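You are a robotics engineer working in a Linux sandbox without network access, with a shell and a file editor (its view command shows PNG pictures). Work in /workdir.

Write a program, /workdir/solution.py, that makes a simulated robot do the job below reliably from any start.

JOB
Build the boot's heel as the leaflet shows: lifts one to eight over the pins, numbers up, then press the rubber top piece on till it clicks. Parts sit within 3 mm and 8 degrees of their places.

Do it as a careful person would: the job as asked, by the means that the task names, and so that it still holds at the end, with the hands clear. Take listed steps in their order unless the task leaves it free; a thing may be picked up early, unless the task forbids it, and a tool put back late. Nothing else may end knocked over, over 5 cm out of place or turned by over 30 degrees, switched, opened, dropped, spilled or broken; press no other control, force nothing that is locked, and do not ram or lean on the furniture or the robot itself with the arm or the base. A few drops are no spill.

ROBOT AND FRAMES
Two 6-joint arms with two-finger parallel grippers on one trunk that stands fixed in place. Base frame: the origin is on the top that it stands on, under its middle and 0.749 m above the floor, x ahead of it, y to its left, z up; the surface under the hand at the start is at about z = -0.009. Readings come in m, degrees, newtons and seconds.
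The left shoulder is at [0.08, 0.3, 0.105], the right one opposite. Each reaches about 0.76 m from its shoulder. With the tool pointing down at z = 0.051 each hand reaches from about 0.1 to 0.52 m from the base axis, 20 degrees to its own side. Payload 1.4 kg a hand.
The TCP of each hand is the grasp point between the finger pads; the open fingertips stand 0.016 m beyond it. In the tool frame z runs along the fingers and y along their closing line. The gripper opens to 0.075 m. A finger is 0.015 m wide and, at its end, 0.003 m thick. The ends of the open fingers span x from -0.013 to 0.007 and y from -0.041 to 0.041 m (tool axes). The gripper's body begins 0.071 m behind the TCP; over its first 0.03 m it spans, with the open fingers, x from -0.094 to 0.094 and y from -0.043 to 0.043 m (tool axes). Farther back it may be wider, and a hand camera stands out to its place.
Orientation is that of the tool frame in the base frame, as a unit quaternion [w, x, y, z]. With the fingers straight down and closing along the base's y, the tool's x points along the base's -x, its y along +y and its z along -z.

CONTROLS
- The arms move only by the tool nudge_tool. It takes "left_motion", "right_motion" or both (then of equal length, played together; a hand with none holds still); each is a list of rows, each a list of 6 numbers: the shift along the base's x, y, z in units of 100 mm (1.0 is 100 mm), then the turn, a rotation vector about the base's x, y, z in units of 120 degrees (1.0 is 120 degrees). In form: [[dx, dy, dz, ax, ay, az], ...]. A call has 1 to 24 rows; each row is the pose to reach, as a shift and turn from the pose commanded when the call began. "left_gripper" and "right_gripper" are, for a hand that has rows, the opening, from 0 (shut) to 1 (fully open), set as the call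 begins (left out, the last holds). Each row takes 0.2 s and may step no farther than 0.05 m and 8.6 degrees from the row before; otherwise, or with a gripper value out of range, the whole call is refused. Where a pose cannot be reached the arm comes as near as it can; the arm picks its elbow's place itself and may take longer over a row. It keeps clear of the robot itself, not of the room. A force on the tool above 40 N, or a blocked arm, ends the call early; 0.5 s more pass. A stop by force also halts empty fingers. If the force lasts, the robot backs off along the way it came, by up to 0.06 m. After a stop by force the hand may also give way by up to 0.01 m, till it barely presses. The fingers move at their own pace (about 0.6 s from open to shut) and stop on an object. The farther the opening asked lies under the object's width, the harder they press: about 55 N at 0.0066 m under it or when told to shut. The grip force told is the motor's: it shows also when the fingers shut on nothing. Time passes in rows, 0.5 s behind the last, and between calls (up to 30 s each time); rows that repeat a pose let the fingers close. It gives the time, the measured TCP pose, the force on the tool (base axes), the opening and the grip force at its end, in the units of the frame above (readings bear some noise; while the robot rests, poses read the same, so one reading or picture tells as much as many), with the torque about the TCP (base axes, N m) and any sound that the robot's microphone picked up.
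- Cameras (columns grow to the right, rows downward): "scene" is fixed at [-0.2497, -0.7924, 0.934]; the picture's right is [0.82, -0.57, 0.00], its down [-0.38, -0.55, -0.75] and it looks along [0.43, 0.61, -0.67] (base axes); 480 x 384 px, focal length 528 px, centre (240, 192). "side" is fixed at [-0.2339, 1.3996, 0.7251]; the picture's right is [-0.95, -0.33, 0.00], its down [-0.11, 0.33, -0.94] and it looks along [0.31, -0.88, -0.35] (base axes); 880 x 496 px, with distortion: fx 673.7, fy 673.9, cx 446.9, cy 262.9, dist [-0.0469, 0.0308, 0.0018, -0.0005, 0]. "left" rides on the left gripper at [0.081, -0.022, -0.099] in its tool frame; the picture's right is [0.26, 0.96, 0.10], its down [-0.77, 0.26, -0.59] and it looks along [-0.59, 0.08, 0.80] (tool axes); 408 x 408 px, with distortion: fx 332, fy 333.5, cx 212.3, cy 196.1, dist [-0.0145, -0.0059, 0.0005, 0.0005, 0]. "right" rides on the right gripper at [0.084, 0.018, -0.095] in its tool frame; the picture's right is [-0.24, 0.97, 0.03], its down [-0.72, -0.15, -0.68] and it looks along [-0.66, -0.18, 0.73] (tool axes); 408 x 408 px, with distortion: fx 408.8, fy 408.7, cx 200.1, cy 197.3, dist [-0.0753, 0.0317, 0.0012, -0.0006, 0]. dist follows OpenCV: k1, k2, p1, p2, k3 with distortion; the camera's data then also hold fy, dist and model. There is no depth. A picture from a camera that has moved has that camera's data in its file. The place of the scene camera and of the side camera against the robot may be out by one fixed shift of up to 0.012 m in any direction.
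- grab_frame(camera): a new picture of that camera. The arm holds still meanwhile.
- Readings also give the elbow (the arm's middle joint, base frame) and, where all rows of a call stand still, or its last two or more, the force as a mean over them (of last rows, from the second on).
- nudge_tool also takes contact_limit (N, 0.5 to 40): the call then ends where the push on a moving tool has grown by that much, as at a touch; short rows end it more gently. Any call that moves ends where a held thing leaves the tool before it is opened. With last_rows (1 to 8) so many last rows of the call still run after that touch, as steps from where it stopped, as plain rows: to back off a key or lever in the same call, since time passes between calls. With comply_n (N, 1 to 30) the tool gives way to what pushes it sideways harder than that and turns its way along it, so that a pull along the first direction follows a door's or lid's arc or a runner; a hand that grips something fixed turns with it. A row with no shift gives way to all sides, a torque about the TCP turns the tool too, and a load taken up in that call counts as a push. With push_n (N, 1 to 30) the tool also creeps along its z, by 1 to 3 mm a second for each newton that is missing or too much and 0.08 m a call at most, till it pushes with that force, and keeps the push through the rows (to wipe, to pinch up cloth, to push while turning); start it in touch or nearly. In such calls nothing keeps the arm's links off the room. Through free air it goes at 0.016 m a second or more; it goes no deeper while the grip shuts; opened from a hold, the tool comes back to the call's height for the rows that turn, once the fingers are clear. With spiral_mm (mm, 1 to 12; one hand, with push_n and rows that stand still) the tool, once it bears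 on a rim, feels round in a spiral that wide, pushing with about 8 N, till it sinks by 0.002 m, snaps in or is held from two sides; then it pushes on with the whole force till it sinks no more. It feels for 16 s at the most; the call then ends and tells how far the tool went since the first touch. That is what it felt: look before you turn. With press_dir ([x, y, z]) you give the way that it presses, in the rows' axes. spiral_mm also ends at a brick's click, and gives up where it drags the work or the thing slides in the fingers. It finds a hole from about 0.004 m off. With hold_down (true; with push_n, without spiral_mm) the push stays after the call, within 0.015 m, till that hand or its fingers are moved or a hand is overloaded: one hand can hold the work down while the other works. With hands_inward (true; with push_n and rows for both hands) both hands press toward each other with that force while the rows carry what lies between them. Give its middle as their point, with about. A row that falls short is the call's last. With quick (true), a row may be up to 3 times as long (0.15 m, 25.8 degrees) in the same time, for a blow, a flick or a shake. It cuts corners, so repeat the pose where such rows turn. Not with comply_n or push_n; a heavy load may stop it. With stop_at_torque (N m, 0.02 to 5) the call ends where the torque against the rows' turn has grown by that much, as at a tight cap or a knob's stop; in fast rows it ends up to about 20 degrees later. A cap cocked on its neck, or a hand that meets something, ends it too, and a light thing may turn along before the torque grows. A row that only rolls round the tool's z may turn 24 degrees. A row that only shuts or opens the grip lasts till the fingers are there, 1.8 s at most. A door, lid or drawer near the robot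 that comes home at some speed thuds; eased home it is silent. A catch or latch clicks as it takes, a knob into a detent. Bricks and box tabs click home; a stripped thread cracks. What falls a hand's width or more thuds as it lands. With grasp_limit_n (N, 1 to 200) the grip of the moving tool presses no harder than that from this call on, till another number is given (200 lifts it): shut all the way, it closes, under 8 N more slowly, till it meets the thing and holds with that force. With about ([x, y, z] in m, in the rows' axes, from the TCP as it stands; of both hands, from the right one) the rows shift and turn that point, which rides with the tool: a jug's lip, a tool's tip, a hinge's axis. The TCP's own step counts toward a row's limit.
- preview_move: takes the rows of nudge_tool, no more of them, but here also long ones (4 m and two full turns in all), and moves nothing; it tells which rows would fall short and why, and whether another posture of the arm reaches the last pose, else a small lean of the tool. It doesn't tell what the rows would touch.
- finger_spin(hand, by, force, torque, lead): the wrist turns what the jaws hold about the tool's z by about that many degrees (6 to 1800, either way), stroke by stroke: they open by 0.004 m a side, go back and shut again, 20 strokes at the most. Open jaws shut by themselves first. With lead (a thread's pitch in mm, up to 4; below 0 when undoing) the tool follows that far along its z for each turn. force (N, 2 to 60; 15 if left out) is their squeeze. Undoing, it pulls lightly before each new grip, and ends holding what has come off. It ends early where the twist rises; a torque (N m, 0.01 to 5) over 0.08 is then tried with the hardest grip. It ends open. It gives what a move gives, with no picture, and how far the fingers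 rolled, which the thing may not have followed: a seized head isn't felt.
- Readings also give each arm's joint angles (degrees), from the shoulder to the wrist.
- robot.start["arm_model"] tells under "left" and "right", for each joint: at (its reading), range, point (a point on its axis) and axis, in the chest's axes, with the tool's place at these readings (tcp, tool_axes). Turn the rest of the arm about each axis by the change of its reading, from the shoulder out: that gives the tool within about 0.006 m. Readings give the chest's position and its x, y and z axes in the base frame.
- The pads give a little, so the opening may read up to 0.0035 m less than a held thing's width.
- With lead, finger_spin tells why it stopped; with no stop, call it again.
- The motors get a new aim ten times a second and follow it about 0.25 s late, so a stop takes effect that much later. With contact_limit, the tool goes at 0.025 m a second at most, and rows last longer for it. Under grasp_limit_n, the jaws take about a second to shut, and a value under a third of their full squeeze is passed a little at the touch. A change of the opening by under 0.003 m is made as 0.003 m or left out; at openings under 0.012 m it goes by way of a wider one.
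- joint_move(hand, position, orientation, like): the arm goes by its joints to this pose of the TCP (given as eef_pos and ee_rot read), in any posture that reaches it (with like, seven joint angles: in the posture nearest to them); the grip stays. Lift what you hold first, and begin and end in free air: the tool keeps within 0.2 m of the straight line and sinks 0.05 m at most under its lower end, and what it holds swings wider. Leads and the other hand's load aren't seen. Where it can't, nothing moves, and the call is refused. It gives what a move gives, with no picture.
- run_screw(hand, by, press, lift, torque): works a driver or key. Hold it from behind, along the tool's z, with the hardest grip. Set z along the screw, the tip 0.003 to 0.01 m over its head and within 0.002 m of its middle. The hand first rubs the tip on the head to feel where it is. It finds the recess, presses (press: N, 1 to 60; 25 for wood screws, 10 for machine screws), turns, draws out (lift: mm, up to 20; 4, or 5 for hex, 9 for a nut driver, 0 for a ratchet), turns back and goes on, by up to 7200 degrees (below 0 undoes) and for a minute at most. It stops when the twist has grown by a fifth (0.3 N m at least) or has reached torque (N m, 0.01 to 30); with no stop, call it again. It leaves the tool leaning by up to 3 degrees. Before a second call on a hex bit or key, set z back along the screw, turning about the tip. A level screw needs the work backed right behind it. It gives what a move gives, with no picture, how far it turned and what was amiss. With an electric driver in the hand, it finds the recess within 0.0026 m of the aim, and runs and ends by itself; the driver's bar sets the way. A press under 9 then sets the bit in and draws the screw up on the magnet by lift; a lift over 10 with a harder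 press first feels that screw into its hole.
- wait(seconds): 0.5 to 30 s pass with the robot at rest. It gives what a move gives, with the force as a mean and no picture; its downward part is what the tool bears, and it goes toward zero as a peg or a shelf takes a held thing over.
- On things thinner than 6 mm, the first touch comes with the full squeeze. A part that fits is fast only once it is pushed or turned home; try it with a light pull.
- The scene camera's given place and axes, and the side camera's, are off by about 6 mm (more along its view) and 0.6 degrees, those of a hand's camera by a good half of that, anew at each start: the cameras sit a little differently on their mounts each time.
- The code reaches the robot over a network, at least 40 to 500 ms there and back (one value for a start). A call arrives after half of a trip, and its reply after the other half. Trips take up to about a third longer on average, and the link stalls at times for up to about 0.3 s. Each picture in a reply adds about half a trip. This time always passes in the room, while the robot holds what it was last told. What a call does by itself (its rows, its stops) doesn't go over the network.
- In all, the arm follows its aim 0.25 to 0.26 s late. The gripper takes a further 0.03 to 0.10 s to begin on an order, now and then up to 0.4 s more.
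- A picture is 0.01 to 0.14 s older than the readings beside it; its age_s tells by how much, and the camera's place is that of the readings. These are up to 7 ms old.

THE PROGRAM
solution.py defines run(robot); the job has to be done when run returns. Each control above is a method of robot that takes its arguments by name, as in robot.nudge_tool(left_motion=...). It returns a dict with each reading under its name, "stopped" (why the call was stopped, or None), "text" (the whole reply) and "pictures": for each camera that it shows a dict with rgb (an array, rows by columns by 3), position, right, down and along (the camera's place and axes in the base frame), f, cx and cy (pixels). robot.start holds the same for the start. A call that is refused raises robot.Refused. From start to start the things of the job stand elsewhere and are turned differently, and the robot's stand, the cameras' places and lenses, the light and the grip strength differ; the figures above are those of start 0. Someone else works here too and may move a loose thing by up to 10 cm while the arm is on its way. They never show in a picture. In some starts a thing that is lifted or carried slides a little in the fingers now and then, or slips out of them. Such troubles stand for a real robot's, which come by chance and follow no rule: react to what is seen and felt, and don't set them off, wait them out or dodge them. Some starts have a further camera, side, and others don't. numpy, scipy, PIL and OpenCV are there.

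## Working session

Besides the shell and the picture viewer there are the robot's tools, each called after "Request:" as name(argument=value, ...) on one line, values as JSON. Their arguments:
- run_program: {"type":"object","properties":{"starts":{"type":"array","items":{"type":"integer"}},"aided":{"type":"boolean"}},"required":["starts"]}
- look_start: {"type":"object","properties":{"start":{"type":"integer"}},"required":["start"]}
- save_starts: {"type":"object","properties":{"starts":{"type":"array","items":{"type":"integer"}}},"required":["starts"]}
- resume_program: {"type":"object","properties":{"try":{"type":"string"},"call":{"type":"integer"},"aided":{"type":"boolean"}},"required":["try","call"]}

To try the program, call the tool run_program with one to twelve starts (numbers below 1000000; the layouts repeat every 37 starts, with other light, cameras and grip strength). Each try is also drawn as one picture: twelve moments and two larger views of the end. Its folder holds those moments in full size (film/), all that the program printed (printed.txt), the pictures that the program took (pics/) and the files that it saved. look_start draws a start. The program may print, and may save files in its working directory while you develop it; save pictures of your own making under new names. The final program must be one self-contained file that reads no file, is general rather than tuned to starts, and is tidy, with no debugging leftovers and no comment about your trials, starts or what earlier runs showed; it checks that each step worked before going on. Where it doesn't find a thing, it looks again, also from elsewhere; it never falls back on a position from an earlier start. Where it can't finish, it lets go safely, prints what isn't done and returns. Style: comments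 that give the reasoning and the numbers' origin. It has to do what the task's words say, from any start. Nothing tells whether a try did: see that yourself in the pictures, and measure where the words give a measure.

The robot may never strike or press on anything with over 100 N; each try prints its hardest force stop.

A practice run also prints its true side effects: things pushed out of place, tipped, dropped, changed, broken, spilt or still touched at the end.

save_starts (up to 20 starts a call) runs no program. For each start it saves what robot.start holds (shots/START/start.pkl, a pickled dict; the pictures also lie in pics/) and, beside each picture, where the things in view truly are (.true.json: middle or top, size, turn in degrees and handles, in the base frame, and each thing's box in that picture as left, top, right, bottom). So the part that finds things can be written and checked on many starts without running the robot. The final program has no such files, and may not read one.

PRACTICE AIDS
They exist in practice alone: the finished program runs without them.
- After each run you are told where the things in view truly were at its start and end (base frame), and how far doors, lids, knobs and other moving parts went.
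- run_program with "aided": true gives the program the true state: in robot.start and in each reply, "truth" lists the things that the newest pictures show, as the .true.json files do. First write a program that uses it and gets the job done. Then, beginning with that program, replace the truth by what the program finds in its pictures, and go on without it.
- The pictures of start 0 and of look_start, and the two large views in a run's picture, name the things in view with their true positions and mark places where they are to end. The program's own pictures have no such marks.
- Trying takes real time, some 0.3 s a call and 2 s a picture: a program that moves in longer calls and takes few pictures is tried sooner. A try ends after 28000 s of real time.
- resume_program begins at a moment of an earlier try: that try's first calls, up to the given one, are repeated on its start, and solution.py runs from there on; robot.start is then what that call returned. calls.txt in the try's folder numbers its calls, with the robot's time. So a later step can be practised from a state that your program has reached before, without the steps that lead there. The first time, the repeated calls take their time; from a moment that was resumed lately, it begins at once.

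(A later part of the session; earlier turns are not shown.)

```bash
cd /workdir/dev && wc -l src/*.py && cat src/a_base.py src/b_see.py
```

```text
  238 src/a_base.py
  448 src/b_see.py
  144 src/c_map.py
  194 src/d_arm.py
  268 src/e_bench.py
  558 src/f_job.py
 1850 total
"""Stack a boot's heel: lifts one to eight over the two pins, then the rubber top piece.

The arms are soft and their readings are off by millimetres and degrees, so the program
  1. sweeps both hand cameras over the bench and finds the parts, the boot and the leaflet,
  2. fits the arms' errors and the things' places together to all that it has seen (Map),
  3. takes each part by its edges, measures how it sits in the fingers, threads it on the pins
     and looks whether it lies home before it takes the next.
Lengths are in metres and angles in radians unless a name or a comment says otherwise.
"""
import collections
import contextlib
import copy
import functools
import itertools

import cv2
import numpy as np
from scipy import ndimage
from scipy.spatial import KDTree
from scipy.spatial.transform import Rotation

MM, DEG = 1e-3, np.pi / 180
UP = np.array([0.0, 0.0, 1.0])
HANDS = ("left", "right")

# The kit at its middle size, measured in rectified hand-camera pictures. It comes larger or
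# smaller as a whole; Map fits that factor. A part's frame lies in its top face midway between
# the holes, with x toward the flat edge. The heel's frame lies likewise on the bare sole.
TOP = 9                                   # the top piece goes on like a ninth lift
HOLES = np.array([[-10.575, 0, 0], [10.575, 0, 0]]) * MM
HOLE_RADIUS = 2.8 * MM
FLAT_EDGE = 22.1 * MM                     # the same on all parts
LIFT_THICK, TOP_THICK = 5.75 * MM, 8.3 * MM
RIB_HEIGHT = 16.6 * MM                    # of the boards' ribs over the bench
SEAT_HEIGHT = 123.5 * MM                  # of the sole at the pins, over the bench
PIN_LENGTH, PIN_RADIUS = 51.2 * MM, 2.0 * MM
SOLE = np.array([[-39, 0], [-32, -19], [-12, -30], [60, -33], [110, -37], [150, -30], [182, -13],
                 [194, 12], [182, 37], [150, 50], [115, 48], [75, 33], [50, 29], [-10, 30],
                 [-30, 21]]) * MM
LEAFLET_SIZE, LEAFLET_LEAN = (0.41, 0.30), 30 * DEG

# The printed numbers, one character a millimetre, with the flat edge to the right.
NUMBERS = """
...++++... ....++.... ..+++++... .....+++.. .++++++++. .......... ++++++++++ ..........
..+###+... ..+####+.. .+######.. ....+###.. .+#######+ ..+####+.. #########+ ..+####+..
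.#####+... .+##++##+. +###+###+. ....+###.. .###+++++. .+##++##.. +########+ .###++##+.
+##+##+... .##+..+##. +##+.+###. ...+####.. .###...... .##+..++.. .....+###+ .##...+#+.
.+.+##+... ......+##. .++..+###. ..+#++##.. .###++++.. .##....... .....###+. .##...+#+.
...+##+... ......##+. ...++###+. ..++.+##.. .#######+. +#+.+++... ....+###+. .+#+..##+.
...+##+... .....+##.. ...####+.. .+#+..##.. .########+ +#######.. ...+###+.. ..+####+..
...+##+... ....+##+.. ...+####+. +#+..+##.. .++++++##+ +##+..+#+. ...+##+... .+##++##..
....##+... ...###.... .....+###. +#++++##+. ......+### +##...+##. ..+###+... +##...+##.
...+##+... ..##+..... +++...###+ #########+ .++...+### +##...+##. ..+###+... +##...+##.
...+##+... .+#+...... ###+.+###+ +++++###+. +###+++##+ .##+..+#+. ..+##+.... +##...+##.
+########+ +###+++++. +#######+. .....+##.. .########+ .+##++##+. ..###+.... .##+.+##+.
+########+ +########. .+#####++. ......#+.. .+######+. ..+####+.. .+###+.... .+#####+..
.+++++++++ .......... ...++++... .......... ...++++... ....++.... ..+++..... ....++....
"""
NUMBER_MATCH = 0.86                       # on the pins the right number scores over 0.9

OPEN = 75 * MM
GIVE = 7 * MM                             # a full grip reads 2 mm under leather, 5 under rubber
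# The hand in its tool frame, from the fingers' silhouettes; y counts outward from a pad.
FINGER_TIP = np.array([6.0, 1.0, 15.0]) * MM     # the corner that a hand camera sees as the tip
PAD_MIDDLE, PAD_END = np.array([0, 0, 12]) * MM, np.array([[6, 0, 15.5], [-7, 0, 15.5]]) * MM
FINGER_HULL = np.array([[6, 0, 15], [6, 3, 15], [-7, 0, 15], [23, 0, -52], [14, 12, -52],
                        [-54, 0, -52], [5, 28, -74]]) * MM
PAD_HULL = np.vstack([FINGER_HULL[:3], np.array([[11, 0, 2], [9, 5, 2], [-17, 0, 2]]) * MM])
GRIPPER_FRONT = np.array([[x, y, z] for x, z in ((-60, -83), (-10, -59), (-40, -160))
                          for y in (-90, 0, 90)]) * MM


class Trouble(Exception):
    """A step did not work out; the text says how."""


def part_size(number):
    """Length, width and thickness: each part is a little smaller than the one before."""
    return np.array([(57.05 - 1.63 * (number - 1)) * MM, (54.97 - 2.04 * (number - 1)) * MM,
                     TOP_THICK if number == TOP else LIFT_THICK])


def part_outline(number, count=60):
    """Evenly spaced points and tangents round a part's top face: half an ellipse, two
    sides that close in by 0.75 mm, and the flat edge. The face ends 0.17 mm inside the width."""
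    length, width, _ = part_size(number)
    half, waist = width / 2 - 0.17 * MM, -1.5 * MM
    turn = np.linspace(0, np.pi, 40)
    back = np.c_[waist - (length - FLAT_EDGE + waist) * np.sin(turn), half * np.cos(turn)]
    end = half - 0.75 * MM
    corner = np.array([[FLAT_EDGE - 1.5 * MM, -end], [FLAT_EDGE, 1.5 * MM - end]])
    ring = np.vstack([back, corner, corner[::-1] * [1, -1], back[:1]])
    run = np.r_[0, np.cumsum(norm(np.diff(ring, axis=0)))]
    spots = (np.arange(count) + 0.5) / count * run[-1]
    points, ahead = (np.c_[np.interp(s, run, ring[:, 0]), np.interp(s, run, ring[:, 1]), 0 * s]
                     for s in (spots, spots + 0.1 * MM))
    return points, unit(ahead - points)


# ---------------------------------------------------------------------------------- geometry

def norm(vectors):
    return np.linalg.norm(vectors, axis=-1)


def unit(vectors):
    return vectors / (norm(vectors)[..., None] + 1e-12)


def rot(vector):
    return cv2.Rodrigues(np.asarray(vector, float))[0]


def rotvec(matrix):
    return Rotation.from_matrix(matrix).as_rotvec()


def pose(rotation=np.eye(3), place=(0, 0, 0)):
    frame = np.eye(4)
    frame[:3, :3], frame[:3, 3] = rotation, place
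    return frame


def flat_pose(place, yaw=0.0):
    return pose(rot(UP * yaw), place)


def yaw_of(frame):
    return np.arctan2(frame[1, 0], frame[0, 0])


def inv(frame):
    return pose(frame[:3, :3].T, -frame[:3, :3].T @ frame[:3, 3])


def apply(frame, points):
    return np.asarray(points) @ frame[:3, :3].T + frame[:3, 3]


def nudged(frame, change):
    """The frame shifted by change[:3] and turned about its own origin by change[3:]."""
    return pose(rot(change[3:]) @ frame[:3, :3], frame[:3, 3] + change[:3])


def change_to(goal, frame):
    """The change for which nudged(frame, change) is the goal."""
    return np.r_[goal[:3, 3] - frame[:3, 3], rotvec(goal[:3, :3] @ frame[:3, :3].T)]


def raised(frame, height):
    return pose(frame[:3, :3], frame[:3, 3] + UP * height)


def grid(half_x, half_y, step):
    """Points of the plane z = 0, laid out like a picture taken from above."""
    nx, ny = round(half_x / step), round(half_y / step)
    x, y = np.meshgrid(np.arange(-nx, nx + 1) * step, np.arange(ny, -ny - 1, -1) * step)
    return np.dstack([x, y, 0 * x])


def circle(radius, count):
    turn = np.arange(count) * 2 * np.pi / count
    return radius * np.c_[np.cos(turn), np.sin(turn), 0 * turn]


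def blur(image, sigma):
    return cv2.GaussianBlur(np.asarray(image, np.float32), (0, 0), sigma)


def peaks(score, spacing, least):
    """Indices of the local maxima above `least`, best first."""
    found = np.argwhere((score == ndimage.maximum_filter(score, spacing)) & (score > least))
    return [tuple(index) for index in found[np.argsort(-score[tuple(found.T)])]]


def read_tool(reply, hand):
    w, x, y, z = reply[hand + "_ee_rot"]
    return pose(Rotation.from_quat([x, y, z, w]).as_matrix(), reply[hand + "_eef_pos"])


def camera_pose(picture):
    axes = np.array([picture["right"], picture["down"], picture["along"]], float).T
    u, _, vt = np.linalg.svd(axes)
    return pose(u @ vt, picture["position"])


class Chain:
    """One arm's kinematics as its motors read them."""

    REAL = [0, 1, 3, 4, 5, 6]             # the model's third joint is a dummy

    def __init__(self, start, hand):
        model = start["arm_model"][hand]
        chest = pose(np.array(start["chest axes"]).T, start["chest position"])
        self.hand = hand
        self.at = np.radians(model["at"])[self.REAL]
        self.low, self.high = np.radians(model["range"])[self.REAL].T
        self.points = apply(chest, np.array(model["point"])[self.REAL])
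        self.axes = unit(np.array(model["axis"])[self.REAL] @ chest[:3, :3].T)
        self.tool = read_tool(start, hand)
        self.mount = inv(self.tool) @ camera_pose(start["pictures"][hand])
        self.seeds = np.radians([[swing, 25, 75, 75, 90, roll] for swing in range(-120, 151, 30)
                                 for roll in (-80, 0, 80)])
        self.seed_tools = np.array([self.fk(q) for q in self.seeds])

    def links(self, q):
        """The tool's frame, and each joint's point and axis."""
        frame, points, axes = np.eye(4), [], []
        for point, axis, turn in zip(self.points, self.axes, q - self.at):
            points.append(apply(frame, point))
            axes.append(frame[:3, :3] @ axis)
            turned = rot(axis * turn)
            frame = frame @ pose(turned, point - turned @ point)
        return frame @ self.tool, np.array(points), np.array(axes)

    def fk(self, q):
        return self.links(q)[0]

    def jacobian(self, q, point=None):
        tool, points, axes = self.links(q)
        point = tool[:3, 3] if point is None else point
        return np.vstack([np.cross(axes, point - points).T, axes.T])

    def ik(self, goal, q=None):
        """The joint angles for this tool frame, near q if given; None where there are none."""
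        if q is None:
            q = self.seeds[(((self.seed_tools - goal) * [1, 1, 1, 20]) ** 2).sum((1, 2)).argmin()]
        for _ in range(25):
            tool, points, axes = self.links(q)
            miss = change_to(goal, tool)
            if np.abs(miss).max() < 2e-5:
                return q
            jac = np.vstack([np.cross(axes, tool[:3, 3] - points).T, axes.T])
            step = np.linalg.solve(jac.T @ jac + 1e-5 * np.eye(6), jac.T @ miss)
            q = q + step * min(1, 0.5 / np.abs(step).max())
        return None


# ---------------------------------------------------------------------------------- pictures

class View:
    """One hand-camera picture. `pose` is the best guess at where the camera truly was."""

    def __init__(self, picture, arm, q, lag, width):
        self.rgb = np.asarray(picture["rgb"], np.uint8)
        self.focal = np.array([picture["f"], picture.get("fy", picture["f"])])
        self.centre = np.array([picture["cx"], picture["cy"]]) - 0.5
        self.dist = np.asarray(picture.get("dist", np.zeros(5)), float)
        self.pose = camera_pose(picture)
        self.arm, self.lag, self.width = arm, lag, width
        self.q = arm.ik(self.pose @ inv(arm.mount), q)    # finer than the rounded joint readings
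        self.free = np.ones(self.rgb.shape[:2], np.uint8)
        self.sightings = []

    def project(self, points, camera=None):
        local = apply(inv(self.pose if camera is None else camera), points)
        x, y = np.moveaxis(local[..., :2] / np.maximum(local[..., 2:], 0.005), -1, 0)
        k1, k2, p1, p2, k3 = self.dist
        r2 = np.minimum(x * x + y * y, 1.0)               # the lens model ends with the picture
        gain = 1 + r2 * (k1 + r2 * (k2 + r2 * k3)) + 2 * np.clip(p1 * y + p2 * x, -0.01, 0.01)
        return np.stack([x * gain + p2 * r2, y * gain + p1 * r2], -1) * self.focal + self.centre

    def sample(self, pixels, image=None):
        image = np.asarray(self.rgb if image is None else image, np.float32)
        flat = np.clip(pixels.reshape(-1, 2), -9, 9999).astype(np.float32)
        rows = np.resize(flat, (len(flat) // 256 + 1, 256, 2))    # remap wants a picture's shape
        values = cv2.remap(image, rows, None, cv2.INTER_LINEAR)
        return values.reshape(-1, *image.shape[2:])[:len(flat)].reshape(
            pixels.shape[:-1] + image.shape[2:])

    def colours(self):
        """The picture without the camera's colour cast."""
        return np.minimum(self.rgb * self.arm.gains, 255)

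    def shows(self, pixels):
        return self.sample(pixels, self.free) > 0.99

    def hide(self, points, camera=None, rim=3):
        """Leave out of account what lies behind the convex hull of these points."""
        hull = cv2.convexHull(self.project(points, camera).round().astype(np.int32))
        cv2.fillConvexPoly(self.free, hull, 0)
        cv2.polylines(self.free, [hull], True, 0, 2 * rim)

    def hide_hand(self, mount, hull=FINGER_HULL):
        self.free[:] = 0
        self.free[2:-2, 2:-2] = 1
        self.hide(GRIPPER_FRONT, mount)
        for side in (-1, 1):
            self.hide((hull + [0, self.width / 2, 0]) * [1, side, 1], mount)


class Sighting:
    """Points of a thing (in its frame, at middle size) seen at pixels, along given directions."""

    def __init__(self, points, pixels, normals, sigma):
        self.points, self.pixels, self.normals = points, pixels, normals
        self.sigma = np.broadcast_to(sigma, len(points))

    def __add__(self, other):
        return Sighting(*(np.concatenate([vars(self)[key], vars(other)[key]])
                          for key in ("points", "pixels", "normals", "sigma")))

    def misfit(self, view, frame, scale, camera=None):
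        """Residuals in sigmas, their gradients by the points' places, and those places."""
        places = apply(frame, self.points * scale)
        probes = places + np.vstack([np.zeros(3), 1e-5 * np.eye(3)])[:, None]
        miss = ((view.project(probes, camera) - self.pixels) * self.normals).sum(-1) / self.sigma
        return miss[0], (miss[1:] - miss[0]).T / 1e-5, places


def spot_sighting(points, pixels, sigma):
    return Sighting(np.repeat(points, 2, 0), np.repeat(pixels, 2, 0),
                    np.tile(np.eye(2), (len(points), 1)), sigma)


def by_change(gradient, places, origin):
    """Gradients by the points' places, turned into gradients by a change of their frame."""
    return np.c_[gradient, np.cross(places - origin, gradient)]


def find_fingertips(views):
    """The fingers stand still in the picture while the mat passes behind them."""
    view = views[0]
    mat = np.percentile([v.rgb[..., 1] - v.rgb[..., 0].astype(np.float32) for v in views], 80, 0)
    low, high = np.percentile(mat, [8, 70])
    labels = ndimage.label(mat < low + 0.45 * (high - low))[0]
    tips, pixels = [], []
    for side in (-1, 1):
        tip = (FINGER_TIP + [0, view.width / 2, 0]) * [1, side, 1]
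        end, root = view.project([tip, tip - [0.015, 0, 0.03]], view.arm.mount)
        label = labels[tuple(np.clip(root[::-1].astype(int), 0, np.array(mat.shape) - 1))]
        finger = np.argwhere(labels == label)[:, ::-1]
< truncated lines 341-424 >
...eturn match.max(), frame[:3, :3] @ shift * scale


def hole_sighting(view, frame, scale):
    """A hole's middle is found to 0.1 pixel. Light on its wall makes it seem 0.2 mm deeper
    and shifts it by some 0.07 mm."""
    sigma = 0.1 + 0.07 * MM * view.focal[0] / norm(frame[:3, 3] - view.pose[:3, 3])
    return spot_sighting(HOLES - 0.2 * MM * UP, view.project(apply(frame, HOLES * scale)), sigma)


def find_hole_pairs(view, plane, reach):
    """Pairs of holes within `reach` of the plane's origin, each way round: (frame, scale)."""
    places = apply(plane, grid(reach, reach, 0.8 * MM))
    pixels = view.project(places)
    red = blur(np.log(view.sample(pixels, view.rgb[..., 0]) + 15), 0.7)
    rim = np.min([np.roll(red, step, (0, 1)) for step in circle(5, 12)[:, :2].round().astype(int)],
                 axis=0)
    darker = blur(rim - blur(red, 1.3), 0.9) * view.shows(pixels)
    holes = [centre_hole(view, plane, places[index]) for index in peaks(darker, 9, 0.1)[:40]]
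    for first, second in itertools.permutations([h for h in holes if h is not None], 2):
        scale = norm(second - first) / norm(HOLES[1] - HOLES[0])
        if 0.8 < scale < 1.22:
            ahead, normal = unit(second - first), plane[:3, 2]
            yield pose(np.c_[ahead, np.cross(normal, ahead), normal], (first + second) / 2), scale


def shows_underside(view, frame, scale, number):
    """A lift's underside is blank. The top piece's has two sockets, a quarter darker than the
    rubber round them, where its tread differs by a twentieth at most."""
    if not view.shows(view.project(apply(frame, number_field() * [2.6, 1, 0] * scale))).all():
        return None
    if number != TOP:
        return np.percentile(strokes(view, frame, scale)[number % 2][:, 4:-4], 90) < 0.12

    def light(radius):
        spots = apply(frame, (HOLES[:, None] + circle(radius, 12)) * scale)
        return np.log(view.sample(view.project(spots)) + 10).mean((1, 2))
    return (light(5 * MM) - light(1.2 * MM)).min() > 0.15


def find_upturned_lift(view, plane, reach, number):
    """A blank face with this lift's holes and outline: (frame, scale), or None."""
    best = 0.75, None
    for frame, scale in find_hole_pairs(view, plane, reach):
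        if shows_underside(view, frame, scale, number):
            fit = fit_part(view, frame, scale, number, [0.2 * MM] * 3 + [8 * DEG, 8 * DEG, DEG])
            support = outline_support(view, fit, scale, number)
            if support > best[0]:
                best = support, (frame, scale)
    return best[1]


def find_lifts(view, plane, reach):
    """The lifts whose numbers show in about this plane: {number: (frame, scale)}."""
    found, best = {}, {}
    for frame, scale in find_hole_pairs(view, plane, reach):
        scores = number_scores(view, frame, scale)
        number = int(scores.argmax()) + 1
        if scores.max() > 0.8:
            merit = scores.max() + 0.5 * outline_support(view, frame, scale, number)
            if merit > best.get(number, 0):               # the outline tells an 8's way round
                best[number], found[number] = merit, (frame, scale)
    return {number: lift for number, lift in found.items()
            if all(best[number] >= best[other] or norm(lift[0][:3, 3] - rival[0][:3, 3]) > 5 * MM
                   for other, rival in found.items())}


def edge_profiles(view, frame, scale, points, tangents, reach):
    """Looks across a thing's edges. Gives their pixels and normals, the steps along the normals
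    (half pixels, out to `reach`) and the colour's change per pixel, against the brightness."""
    pixels = view.project(apply(frame, points * scale))
    along = unit(view.project(apply(frame, points * scale + tangents * 0.1 * MM)) - pixels)
    normals = along[:, ::-1] * [-1, 1]
    steps = np.arange(-2 * reach, 2 * reach + 1) / 2
    spots = (pixels[:, None, None] + normals[:, None, None] * steps[:, None, None]
             + along[:, None, None] * np.arange(-2, 3)[:, None])
    colours = view.sample(spots).mean(2)
    change = norm(ndimage.gaussian_filter1d(colours, 1.4, axis=1, order=1, mode="nearest")) * 2
    change /= norm(colours).mean(1, keepdims=True) + 50
    return pixels, normals, steps, change * view.shows(spots).all(2)


def crests(profiles, steps, weights):
    """The step at which each profile has its best crest, and the crest's height."""
    before, middle, after = profiles[:, :-2], profiles[:, 1:-1], profiles[:, 2:]
    height = middle * (middle >= np.maximum(before, after)) * (np.minimum(before, after) > 0)
    shift = 0.25 * (after - before) / np.maximum(2 * middle - before - after, 1e-9)
    best = np.arange(len(profiles)), (height * weights[..., 1:-1]).argmax(1)
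    return (steps[1:-1] + shift)[best], height[best]


def edge_sighting(view, frame, scale, points, tangents, reach, sigma):
    pixels, normals, steps, change = edge_profiles(view, frame, scale, points, tangents, reach)
    offset, height = crests(change, steps, 1 / (1 + (steps / reach) ** 2))
    clear = height > 0.015
    return Sighting(points[clear], (pixels + normals * offset[:, None])[clear], normals[clear], sigma)


def part_edges(view, frame, scale, number):
    """Points and tangents of the edges that show: round the top face, and the bottom's near
    side. On black rubber only the silhouette counts, and so does a wall too thin to make out.
    The edges are bevelled, so they show a few tenths of a millimetre inside the part."""
    points, tangents = part_outline(number)
    outward = np.cross(tangents, UP)
    points = points - 0.1 * MM * outward
    camera = apply(inv(frame), view.pose[:3, 3])
    facing = (outward * unit(camera - points * scale)).sum(1)
    wall = facing * LIFT_THICK * view.focal[0] / norm(camera)
    top = (facing < 0) | (wall > 5) & (number != TOP)
    points = np.vstack([(points - np.outer(np.where(facing > 0, 0.35, 0.13), MM * UP))[top],
                        points[facing > 0] - UP * (part_size(number)[2] - 0.2 * MM)])
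    shown = view.shows(view.project(apply(frame, points * scale)))
    return points[shown], np.vstack([tangents[top], tangents[facing > 0]])[shown]


def part_sighting(view, frame, scale, number, reach=3):
    return edge_sighting(view, frame, scale, *part_edges(view, frame, scale, number), reach, 1)


def outline_support(view, frame, scale, number):
    """The share of a part's edges that the picture has within about a pixel."""
    miss = part_sighting(view, frame, scale, number, 4).misfit(view, frame, scale)[0]
    return np.exp(-miss ** 2 / 4).sum() / max(len(part_edges(view, frame, scale, number)[0]), 25)


def fit_part(view, frame, scale, number, spread, axes=np.eye(3), reaches=(12, 8, 5, 3)):
    """The frame at which a part matches one picture. `spread` tells how far the given frame
    may be off, along and about the axes."""
    guess, stiffness = frame, np.kron(np.eye(2), axes.T) / np.array(spread)[:, None]
    for reach in reaches:
        sighting = part_sighting(view, frame, scale, number, reach)
        for _ in range(3):
            miss, gradient, places = sighting.misfit(view, frame, scale)
            weight = (1 + (4 * miss * sighting.sigma / reach) ** 2) ** -0.5
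            rows = np.vstack([by_change(gradient, places, frame[:3, 3]) * weight[:, None], stiffness])
            misses = np.r_[miss * weight, stiffness @ change_to(frame, guess)]
            frame = nudged(frame, -np.linalg.lstsq(rows, misses, rcond=None)[0])
    return frame


def pin_sighting(view, heel, scale, covered, reach):
    """The pins' sides above the height up to which lifts cover them; on the bare sole also the
    pins' feet. Their tips are left out: they shine, and melt into the leaflet behind them."""
    camera = apply(inv(heel), view.pose[:3, 3])
    toward = unit(camera * [1, 1, 0])
    across = np.cross(UP, toward)
    sides = sorted((hole + way * PIN_RADIUS * across for hole in HOLES for way in (-1, 1)),
                   key=across.dot)
    if abs(HOLES[0] @ across) < PIN_RADIUS + MM:          # one pin stands before the other
        sides = sides[::3]
    points = np.array([side + UP * height for side in sides
                       for height in np.arange(covered + MM, PIN_LENGTH - 3 * MM, 3 * MM)])
    pixels, normals, steps, change = edge_profiles(view, heel, scale, points, UP, reach)
    shift = steps[np.sqrt(change).sum(0).argmax()]
    offset, height = crests(change, steps, abs(steps - shift) <= 3)
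    clear = height > 0.015
    sighting = Sighting(points[clear], (pixels + normals * offset[:, None])[clear], normals[clear], 1)
    if not covered:
        heel = heel @ pose(place=across * shift * norm(camera - 0.025 * UP) / view.focal[0])
        feet = edge_sighting(view, heel, scale, HOLES + toward * PIN_RADIUS, across, reach, 0.5)
        sighting += feet
    return sighting


def pins_in_holes(view, frame, scale):
    """Whether both holes of a lift are filled with steel, which is bluer than the leather."""
    def blueness(points):
        red, _, blue = view.sample(view.project(apply(frame, (HOLES[:, None] + points) * scale))).mean(1).T
        return np.log((blue + 8) / (red + 8))
    beside = np.array([[0, y, 0] for y in (-7, -5.5, 5.5, 7)]) * MM
    return (blueness(circle(0.7 * MM, 6) + MM * UP) - blueness(beside)).min() > 0.12


def match_shape(views, cue, centre, reach, step, inside, outside, yaws=np.arange(0, 360, 3) * DEG):
    """The level frame near `centre` at which cue(rgb) is high at the inside points and low at
    the outside points in all views. The points lie on a few heights."""
    places = centre + grid(reach, reach, step)
    points = np.vstack([inside, outside])
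    weights = np.r_[np.full(len(inside), 1 / len(inside)), np.full(len(outside), -1 / len(outside))]
    cues = [cue(view.colours()) for view in views]
    layers = {}
    for height in np.unique(points[:, 2]):
        pixels = [view.project(places + UP * height) for view in views]
        shown = np.array([view.shows(spots) for view, spots in zip(views, pixels)])
        values = np.array([view.sample(*pair) for view, pair in zip(views, zip(pixels, cues))])
        layers[height] = ((values - 0.4) * shown).sum(0) / (shown.sum(0) + 0.3)
    half, best = int(norm(points[:, :2]).max() / step) + 1, (-1, None)
    for yaw in yaws:
        columns, rows = (half + (points @ rot(UP * yaw).T)[:, :2] / [step, -step]).round().astype(int).T
        score = 0
        for height, layer in layers.items():
            kernel = np.zeros((2 * half + 1, 2 * half + 1))
            np.add.at(kernel, (rows, columns), weights * (points[:, 2] == height))
            score = score + cv2.filter2D(layer, -1, kernel, borderType=cv2.BORDER_CONSTANT)
        if score.max() > best[0]:
            best = score.max(), flat_pose(places.reshape(-1, 3)[score.argmax()], yaw)
    return best[1]


def find_heel(views, centre, scale):
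    """The heel's frame: first by the sole's outline, then by the two pins on it."""
    def warm(rgb):                        # the sole is far redder than blue, unlike mat and stand
        return np.clip((rgb[..., 0] - rgb[..., 2]) / (rgb[..., 0] + rgb[..., 2] + 20) / 0.15, 0, 1)

    def thin_dark(rgb):
        red = blur(np.log(rgb[..., 0] + 15), 0.7)
        return np.minimum(cv2.morphologyEx(red, cv2.MORPH_BLACKHAT, np.ones((11, 11))) / 0.4, 1)
    points = (grid(0.135, 0.07, 4 * MM) + [0.075, 0.013, 0]).reshape(-1, 3)
    points[:, 2] = np.digitize(points[:, 0], [0.05, 0.09]) * 0.012      # the forefoot is higher
    depth = np.array([cv2.pointPolygonTest(np.float32(SOLE / MM), point[:2] / MM, True)
                      for point in points])
    sole = match_shape(views, warm, centre, 0.3, 3 * MM,
                       points[depth > 0] * scale, points[(depth < 0) & (depth > -14)] * scale)
    views = [view for view in views if view.shows(view.project(sole[:3, 3]))]
    pins = np.vstack([HOLES * scale + UP * height * MM for height in (2, 7, 12, 20)])
    around = np.vstack([pin + circle(6 * MM, 4) for pin in pins[:2]] + [pins[:2] - UP * 9 * MM] * 4)
    return match_shape(views, thin_dark, sole[:3, 3], 35 * MM, 0.7 * MM, pins, around,
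                       yaw_of(sole) + np.arange(-5, 6) * DEG)


def find_leaflet(views, heel, bench):
    """The frame at the middle of the white leaflet's foot, with x the way that it leans. It
    stands behind the boot and faces it, which tells it from a light floor."""
    def white(rgb):
        return np.clip((rgb.min(2) / (rgb.max(2) + 1) - 0.75) / 0.15, 0, 1) * (rgb.max(2) > 110)
    (width, length), slope = LEAFLET_SIZE, np.tan(LEAFLET_LEAN)
    heights = np.linspace(0, 0.8 * length * np.cos(LEAFLET_LEAN), 4) + 0.015
    across = np.linspace(-0.47, 0.47, 21) * width
    beside = [[z * slope, side * 0.55 * width, z] for z in heights for side in (-1, 1)]
    away = heel[:3, 1] * np.sign(heel[0, 1])
    return match_shape(views, white, np.r_[heel[:2, 3], bench] + 0.25 * away, 0.5, 10 * MM,
                       np.array([[z * slope, y, z] for z in heights for y in across]),
                       np.array(beside + [[-0.025, y, heights[0]] for y in across]),
                       np.arctan2(away[1], away[0]) + np.arange(-45, 46, 3) * DEG)


def mat_counts(views, places):
    """For each place: how many views show it, and how many of them show the green mat."""
    shown = mat = 0
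    for view in views:
        pixels = view.project(places)
        red, green, blue = np.moveaxis(view.sample(pixels, blur(view.colours(), 1.5)), -1, 0)
        shown += view.shows(pixels)
        mat += view.shows(pixels) & (green > 1.15 * red + 8) & (blue < 1.4 * green)
    return shown, mat


def find_top_piece(view, plane, reach, scale):
    """The frame of the black part if it lies in about this plane, else None."""
    places = apply(plane, grid(reach, reach, 2 * MM))
    pixels = view.project(places - UP * TOP_THICK / 2)
    shown, rgb = view.shows(pixels), view.sample(pixels, view.colours())
    light, colour = np.log(rgb.max(-1) + 15), np.ptp(rgb, axis=-1) / (rgb.max(-1) + 15)

    def ring(image, radius):
        return [np.roll(image, step, (0, 1)) for step in circle(radius, 16)[:, :2].round().astype(int)]
    core = np.sort(ring(np.where(shown, light, 6), 7) + ring(light, 3), axis=0)[-5]
    darker = np.clip(np.sort(ring(light * shown, 16), axis=0)[5] - core, 0, 1)
    # Rubber is grey and lies on something coloured, unlike brown lifts or the leaflet's drawings.
    darker *= np.mean(ring(colour, 16), 0) > np.mean(ring(colour, 5), 0) + 0.08
    best = 0.86, None
    for index in peaks(blur(darker, 1.5), 15, 0.2)[:3]:
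        for yaw in np.arange(0, 360, 45) * DEG:
            frame = fit_part(view, flat_pose(places[index], yaw), scale, TOP,
                             [5 * MM, 5 * MM, 3 * MM, DEG, DEG, 30 * DEG])
            support = outline_support(view, frame, scale, TOP)
            if support > best[0]:
                best = support, frame
    return best[1]
```

```bash
cd /workdir/dev && cat src/c_map.py
```

```text
# ---------------------------------------------------------------------------------- the map

class Thing:
    """Something whose frame Map fits. It is taken to lie level at `height` (over the bench, at
    middle size), give or take `leeway` and `tilt`. For a lift on the pins, the height counts
    from the `heel`."""

    def __init__(self, frame, height, leeway=0.3 * MM, tilt=0.1 * DEG, heel=None):
        self.frame, self.height, self.heel = frame, height, heel
        self.leeway, self.tilt = leeway, tilt
        self.upturned = False             # a part's outline is the same from both faces


class Map:
    """A least-squares fit of both arms' errors, the kit's size, the bench's height and the
    things' frames to all sightings so far."""

    # An arm's errors: how large each may be, and what it is on average. Both come from fitting
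    # camera poses that were measured on the lifts' holes.
    SPREAD = np.r_[np.array([1, 1, 1, 2.5, 2.5, 2.5]) * DEG,          # the joints' zeros
                   np.array([0.01, 0.3, 0.4, 0.5, 0.5, 0.01]) * DEG,  # sag per lever of the hand
                   np.full(6, 0.08 * DEG),                            # backlash
                   np.full(12, 0.5 * DEG),                            # eccentric encoders
                   np.full(3, 4 * MM), np.full(3, 0.3 * DEG),         # the camera on the hand
                   np.full(3, 8 * MM), np.full(3, 0.7 * DEG)]         # the arm on the bench
    USUAL = np.r_[np.zeros(6), np.array([0, 0.4, 0.5, 0.55, 0.6, 0]) * DEG,
                  np.array([0.17, 0.05, 0.02, 0.06, 0.02, 0.06]) * DEG, np.zeros(24)]
    JITTER = np.array([0.08, 0.04, 0.04, 0.06, 0.06, 0.06]) * DEG     # what that model leaves over
    SIZE = len(SPREAD)

    def __init__(self):
        self.errors = {hand: self.USUAL.copy() for hand in HANDS}
        self.scale, self.bench = 1.0, -5 * MM
        self.views, self.fingertips = [], {}

    def mount(self, arm):
        return nudged(arm.mount, self.errors[arm.hand][30:36])

    @staticmethod
    def joint_terms(arm, q, lag):
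        """The matrix that turns an arm's first 30 errors into errors of its joint angles."""
        hand = apply(arm.fk(q), [-0.03, 0, -0.1])
        lever = -arm.jacobian(q, hand)[2] / [1, 0.3, 0.3, 0.1, 0.1, 0.1]
        lever[2] -= 0.9                   # the elbow's usual load counts as part of its zero
        swing = q - np.radians([0, 0, 90, 75, 90, 0])
        terms = np.ones(6), lever, np.clip(lag / (0.4 * DEG), -1, 1), np.sin(swing), np.cos(swing) - 1
        return np.hstack([np.diag(term) for term in terms])

    def true_tool(self, arm, q, lag=np.zeros(6), terms=None):
        errors = self.errors[arm.hand]
        terms = self.joint_terms(arm, q, lag) if terms is None else terms
        foot = pose(place=arm.points[0])
        return nudged(foot, errors[36:]) @ inv(foot) @ arm.fk(q + terms @ errors[:30])

    def add(self, view):
        view.terms = self.joint_terms(view.arm, view.q, view.lag)
        view.jacobian = view.arm.jacobian(view.q, view.pose[:3, 3])
        view.jitter = np.zeros(6)
        self.place(view)
        view.hide_hand(self.mount(view.arm))
        self.views.append(view)

    def place(self, view):
        view.tool = self.true_tool(view.arm, view.q + view.jitter, terms=view.terms)
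        view.pose = view.tool @ self.mount(view.arm)

    def fit(self, rounds=3, tolerance=3.0):
        """Gauss-Newton; residuals beyond `tolerance` sigmas count less and less."""
        views = [view for view in self.views if view.sightings]
        things = list(dict.fromkeys(thing for view in views for thing, _ in view.sightings))
        first = {"left": 2, "right": 2 + self.SIZE}
        first.update({thing: 2 + 2 * self.SIZE + 6 * i for i, thing in enumerate(things)})
        count = 2 + 2 * self.SIZE + 6 * len(things)
        for _ in range(rounds):
            rows = self.prior_rows(things, first, count)
            normal, jitters = rows.T @ rows, []
            for view in views:
                rows, own = self.view_rows(view, first, count, tolerance)
                jitters.append(np.linalg.solve(own.T @ own, own.T @ rows))
                normal += rows.T @ (rows - own @ jitters[-1])     # the view's jitter drops out
            step = np.r_[-np.linalg.solve(normal[:-1, :-1], normal[:-1, -1]), 1]
            self.scale, self.bench = self.scale + step[0], self.bench + step[1]
            for hand in HANDS:
                self.errors[hand] += step[first[hand]:][:self.SIZE]
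            for thing in things:
                thing.frame = nudged(thing.frame, step[first[thing]:][:6])
            for view, jitter in zip(views, jitters):
                view.jitter -= jitter @ step
                self.place(view)
        for view in self.views:
            if not view.sightings:
                self.place(view)

    def prior_rows(self, things, first, count):
        """What is known beforehand, as rows of gradients with the residual in the last column."""
        rows = np.c_[np.eye(count), np.zeros(count)]
        rows[0, -1], rows[1, -1] = self.scale - 1, self.bench + 5 * MM
        spread = np.r_[0.03, 8 * MM, self.SPREAD, self.SPREAD,
                       np.tile([0.05, 0.05, 0.05, 1, 1, 1], len(things))]
        tips = []
        for hand in HANDS:
            rows[first[hand]:first[hand] + self.SIZE, -1] = self.errors[hand] - self.USUAL
        for hand, (view, sighting) in self.fingertips.items():
            mount = self.mount(view.arm)
            miss, gradient, places = sighting.misfit(view, np.eye(4), 1, mount)
            tips.append(np.c_[np.zeros((len(miss), count)), miss])
            tips[-1][:, first[hand] + 30:][:, :6] = -by_change(gradient, places, mount[:3, 3])
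        for thing in things:
            z = first[thing] + 2
            if thing.heel:                # the holes leave 0.8 mm of play round the pins
                own = slice(z - 2, z + 4)
                rows[own, first[thing.heel]:][:, :6], rows[z, 0] = -np.eye(6), -thing.height
                rows[own, -1] = change_to(thing.frame, raised(thing.heel.frame, thing.height * self.scale))
                spread[own] = 0.4 * MM, 0.4 * MM, thing.leeway, 0.2 * DEG, 0.2 * DEG, 2.5 * DEG
            else:
                rows[z, :2] = -thing.height, -1
                rows[z, -1] = thing.frame[2, 3] - self.bench - thing.height * self.scale
                rows[z + 1:z + 3, -1] = np.cross(UP, thing.frame[:3, 2])[:2]
                # The leeway widens where the pictures keep saying that it lies otherwise.
                spread[z:z + 3] = np.hypot([thing.leeway, thing.tilt, thing.tilt],
                                           rows[z:z + 3, -1] / 3)
        return np.vstack([rows / spread[:, None]] + tips)

    def view_rows(self, view, first, count, tolerance):
        """A view's rows as in prior_rows, and their gradients by its own joint jitter."""
        arm, camera = view.arm, view.pose[:3, 3]
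        rows = [np.c_[np.zeros((6, count)), view.jitter / self.JITTER]]
        own = [np.diag(1 / self.JITTER)]
        for thing, sighting in view.sightings:
            miss, gradient, places = sighting.misfit(view, thing.frame, self.scale)
            weight = (1 + (miss / tolerance) ** 2) ** -0.5
            miss, gradient = miss * weight, gradient * weight[:, None]
            by_camera = -by_change(gradient, places, camera)
            own.append(by_camera @ view.jacobian)
            block = np.c_[np.zeros((len(miss), count)), miss]
            block[:, 0] = (gradient * (places - thing.frame[:3, 3])).sum(1) / self.scale
            block[:, first[thing]:][:, :6] = by_change(gradient, places, thing.frame[:3, 3])
            block[:, first[arm.hand]:][:, :self.SIZE] = np.c_[
                own[-1] @ view.terms, by_camera @ np.kron(np.eye(2), view.tool[:3, :3]),
                -by_change(gradient, places, arm.points[0])]
            rows.append(block)
        return np.vstack(rows), np.vstack(own)
```

```bash
cd /workdir/dev && cat src/d_arm.py
```

```text
# ---------------------------------------------------------------------------------- the arms

class Stopped(Trouble):
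    """The robot ended a move early."""


class Arm(Chain):
    """Moves one arm to true poses. `q` holds the commanded joint angles."""

    # How far each joint rests behind its command, from slow ramps in free air.
    FRICTION = np.array([0.3, 1.0, 0.5, 0.65, 0.55, 0.45]) * DEG
    # Balls (x, y, z, radius) that cover the gripper's body and its two triangular fingers.
    BALLS = np.array([[x, side * y, z, radius] for side in (-1, 1) for x, y, z, radius in (
        (-44, 0, -125, 48), (-50, 30, -95, 34), (-8, 50, -50, 22), (-78, 55, -62, 14),
        (-48, 46, -32, 10), (-80, 8, -70, 17), (-80, 30, -70, 17))]) * MM
    TIPS = np.array([[0, -39, 10, 8], [0, 39, 10, 8]]) * MM       # and the open fingers' tips

    def __init__(self, robot, hand, world):
        super().__init__(robot.start, hand)
        self.robot, self.world = robot, world
        self.q, self.reply = self.at, robot.start
        self.clicked = False              # whether the top piece has snapped home under this hand
        self.gains = np.ones(3, np.float32)               # the camera's white balance

    def read(self, name):
        return np.asarray(self.reply[f"{self.hand}_{name}"], float)

    def joints(self):
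        return np.radians(self.read("joint angles"))[self.REAL]

    def where(self):
        """The tool's true frame now."""
        q = self.joints()
        tool = self.world.true_tool(self, q, q - self.q)
        return pose(tool[:3, :3], tool[:3, 3] + self.read("eef_pos") - self.fk(q)[:3, 3])

    def solve(self, goal, q=None):
        """The joint angles that put the tool truly at this frame, or None."""
        q = self.ik(goal) if q is None else q
        for _ in range(2):
            if q is not None:
                q = self.ik(self.fk(q) @ inv(self.world.true_tool(self, q)) @ goal, q)
        return q

    def aim(self, goal, q=None):
        """Likewise, but also None beyond a joint's range."""
        q = self.solve(goal, q)
        return q if q is not None and self.slack(q) > 0 else None

    def slack(self, q):
        return min((q - self.low).min(), (self.high - q).min())

    def balls(self, q, more=np.zeros((0, 4))):
        """Balls that cover the hand, its camera, the wrist and the forearm, and `more` balls
        that ride with the tool: x, y, z, radius, and the distance from the upper arm."""
        (read, joints, _), tool = self.links(q), self.world.true_tool(self, q)
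        hand = np.vstack([self.BALLS, np.r_[apply(self.mount, -0.012 * UP), 0.024],
                          np.r_[apply(inv(read), joints[4]), 0.048], more])
        own = norm(apply(read, hand[:, None, :3]) - np.linspace(joints[1], joints[2], 12)).min(1)
        return np.vstack([np.c_[apply(tool, hand[:, :3]), hand[:, 3], own - 0.034],
                          np.c_[np.linspace(joints[2], joints[3], 4), [[0.045, 1]] * 4]])

    def rows(self, path):
        """The argument for nudge_tool that runs through these joint angles."""
        rows = np.array([change_to(self.fk(q), self.fk(self.q)) for q in path])
        for last, turn in zip(rows[:, 3:], rows[1:, 3:]):
            if norm(turn - last) > np.pi:                 # past half a turn, keep turning on
                turn -= 2 * np.pi * unit(turn)
        return {self.hand + "_motion": (rows / np.repeat([0.1, 120 * DEG], 3)).tolist()}

    def preview(self, *stops):
        """What the robot, which keeps an arm well off its own body, says of 24 rows from here
        through these joint angles."""
        path = [np.linspace(*leg, 24 // len(stops) + 1)[1:] for leg in zip((self.q,) + stops, stops)]
        try:
            return self.robot.preview_move(**self.rows(np.vstack(path)))["text"]
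        except self.robot.Refused as refusal:
            return str(refusal)

    def send(self, path, opening=None, **options):
        """Run through these joint angles, one row of nudge_tool each."""
        if opening is not None:
            options[self.hand + "_gripper"] = float(np.clip(opening / OPEN, 0, 1))
        for first in range(0, len(path), 24):
            piece = path[first:first + 24]
            try:
                self.reply, self.q = self.robot.nudge_tool(**self.rows(piece), **options), piece[-1]
            except self.robot.Refused as refusal:
                raise Trouble(f"a move was refused ({refusal})") from refusal
            heard = self.reply["text"].partition("heard:")[2].split("\n")[0]
            if "pop" in heard:            # the top piece has come out of its catch again
                self.clicked, heard = False, heard.rpartition("pop")[2]
            self.clicked |= "snap" in heard or "click" in heard
            why = self.reply["stopped"]
            behind = norm(self.fk(self.q)[:3, 3] - self.read("eef_pos"))
            if why or (behind > 35 * MM and "push_n" not in options):
                self.relax()
                raise Stopped((why or "the arm falls short").split(";")[0])

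    def relax(self):
        """Make the measured pose the commanded one. A push leaves the command centimetres
        beyond the work, and the hand would plunge there as soon as it opened."""
        if "is now the measured one" not in (self.reply["stopped"] or ""):
            position, orientation, like = (self.read(name).tolist()
                                           for name in ("eef_pos", "ee_rot", "joint angles"))
            try:
                self.robot.joint_move(hand=self.hand, position=position, orientation=orientation,
                                      like=like)
            except self.robot.Refused:    # a stop at a touch also takes the command back
                self.robot.nudge_tool(**{self.hand + "_motion": [[0, 0, -0.1, 0, 0, 0]]},
                                      contact_limit=0.5)
        self.q = self.joints()

    def route(self, *stops):
        """Joint angles from here through the stops, in steps short enough for one row each.
        Each stop is repeated, as the trailing arm would cut the corner."""
        path = [self.q]
        for stop in stops:
            speeds = [self.jacobian(q) @ (stop - path[-1]) for q in np.linspace(path[-1], stop, 9)]
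            count = int(max(max(norm(v[:3]) / 0.042, norm(v[3:]) / (7.5 * DEG)) for v in speeds))
            path += [*np.linspace(path[-1], stop, count + 2)[1:], stop]
        return path[1:]

    def stroke(self, q, height, step):
        """Joint angles that take the tool straight up or down from q, as well as they can."""
        tool, path = self.world.true_tool(self, q), [q]
        for level in np.linspace(0, height, int(abs(height) / step) + 2)[1:]:
            ahead = self.solve(raised(tool, level), path[-1])
            path.append(path[-1] if ahead is None else np.clip(ahead, self.low, self.high))
        return path[1:]

    def rise(self, height, step=8 * MM, **options):
        self.send(self.stroke(self.q, height, step), **options)

    def sink(self, depth):
        """Go straight down. The joints that this does not need would creep on toward their
        commands and take the hand a millimetre aside, so they are told to stay where they are."""
        still = np.where([1, 0, 0, 0, 1, 1], self.joints(), self.q)
        self.send([still] + self.stroke(still, -depth, 2 * MM))

    def lower(self, height):
        """Go straight down to this height. If the hand meets something sooner, ease off, so
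        that the fingers can slide, and tell so."""
        self.sink(self.where()[2, 3] - height)
        for _ in range(3):
            if self.where()[2, 3] > height + 0.8 * MM:
                self.rise(-2 * MM, MM)
        short = self.where()[2, 3] - height
        if short > 1.2 * MM:
            self.rise(short + 4 * MM)
        return short > 1.2 * MM

    def grip(self, opening):
        self.send([self.q] * 5, opening)

    def press(self, *forces, **options):
        """Push straight down with each force in turn, till something clicks or gives way."""
        try:
            for force in forces:
                self.send([self.q] * 12, push_n=force, press_dir=[0, 0, -1], **options)
                if self.clicked:
                    break
            self.relax()
        except Stopped:
            pass
        self.send([self.q])

    def land(self, goal, within=0.6 * MM):
        """Come down to a true tool frame. The joints stick, so small corrections do nothing or
        jump; instead the same run-in, in which every joint moves, is repeated with the last
        miss added to it. A stroke on down from here keeps its line."""
        end = self.aim(goal, self.q)
        if end is None:
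            raise Trouble("a pose is out of reach")
        travel = end - self.stroke(end, 15 * MM, 15 * MM)[-1]
        way = np.where(abs(travel) > 0.1 * DEG, np.sign(travel), np.sign(end - self.seeds[13]))
        run_in = way * np.maximum(abs(travel), 2 * self.FRICTION + 0.6 * DEG)
        end = end + way * self.FRICTION
        for gain in (1, 0.7, 0.5, 0.5, 0.4, 0.4):
            path = [end - run_in * share for share in (1, 1, 0.75, 0.5, 0.3, 0.12, 0, 0)]
            self.send(self.route(path[0])[:-1] + path)
            miss = change_to(goal, self.where())
            if norm(miss[:3]) > 15 * MM:  # as where the robot keeps the hand off its own base
                raise Trouble("the hand does not get there")
            if norm(miss[:2]) < within and abs(miss[2]) < 3 * within:
                break
            end = end + gain * np.linalg.solve(self.jacobian(end), miss)
            end = np.clip(end, self.low, self.high)

    def look(self):
        picture = self.robot.grab_frame(camera=self.hand)["pictures"][self.hand]
        return View(picture, self, self.joints(), self.joints() - self.q, self.read("width"))
```

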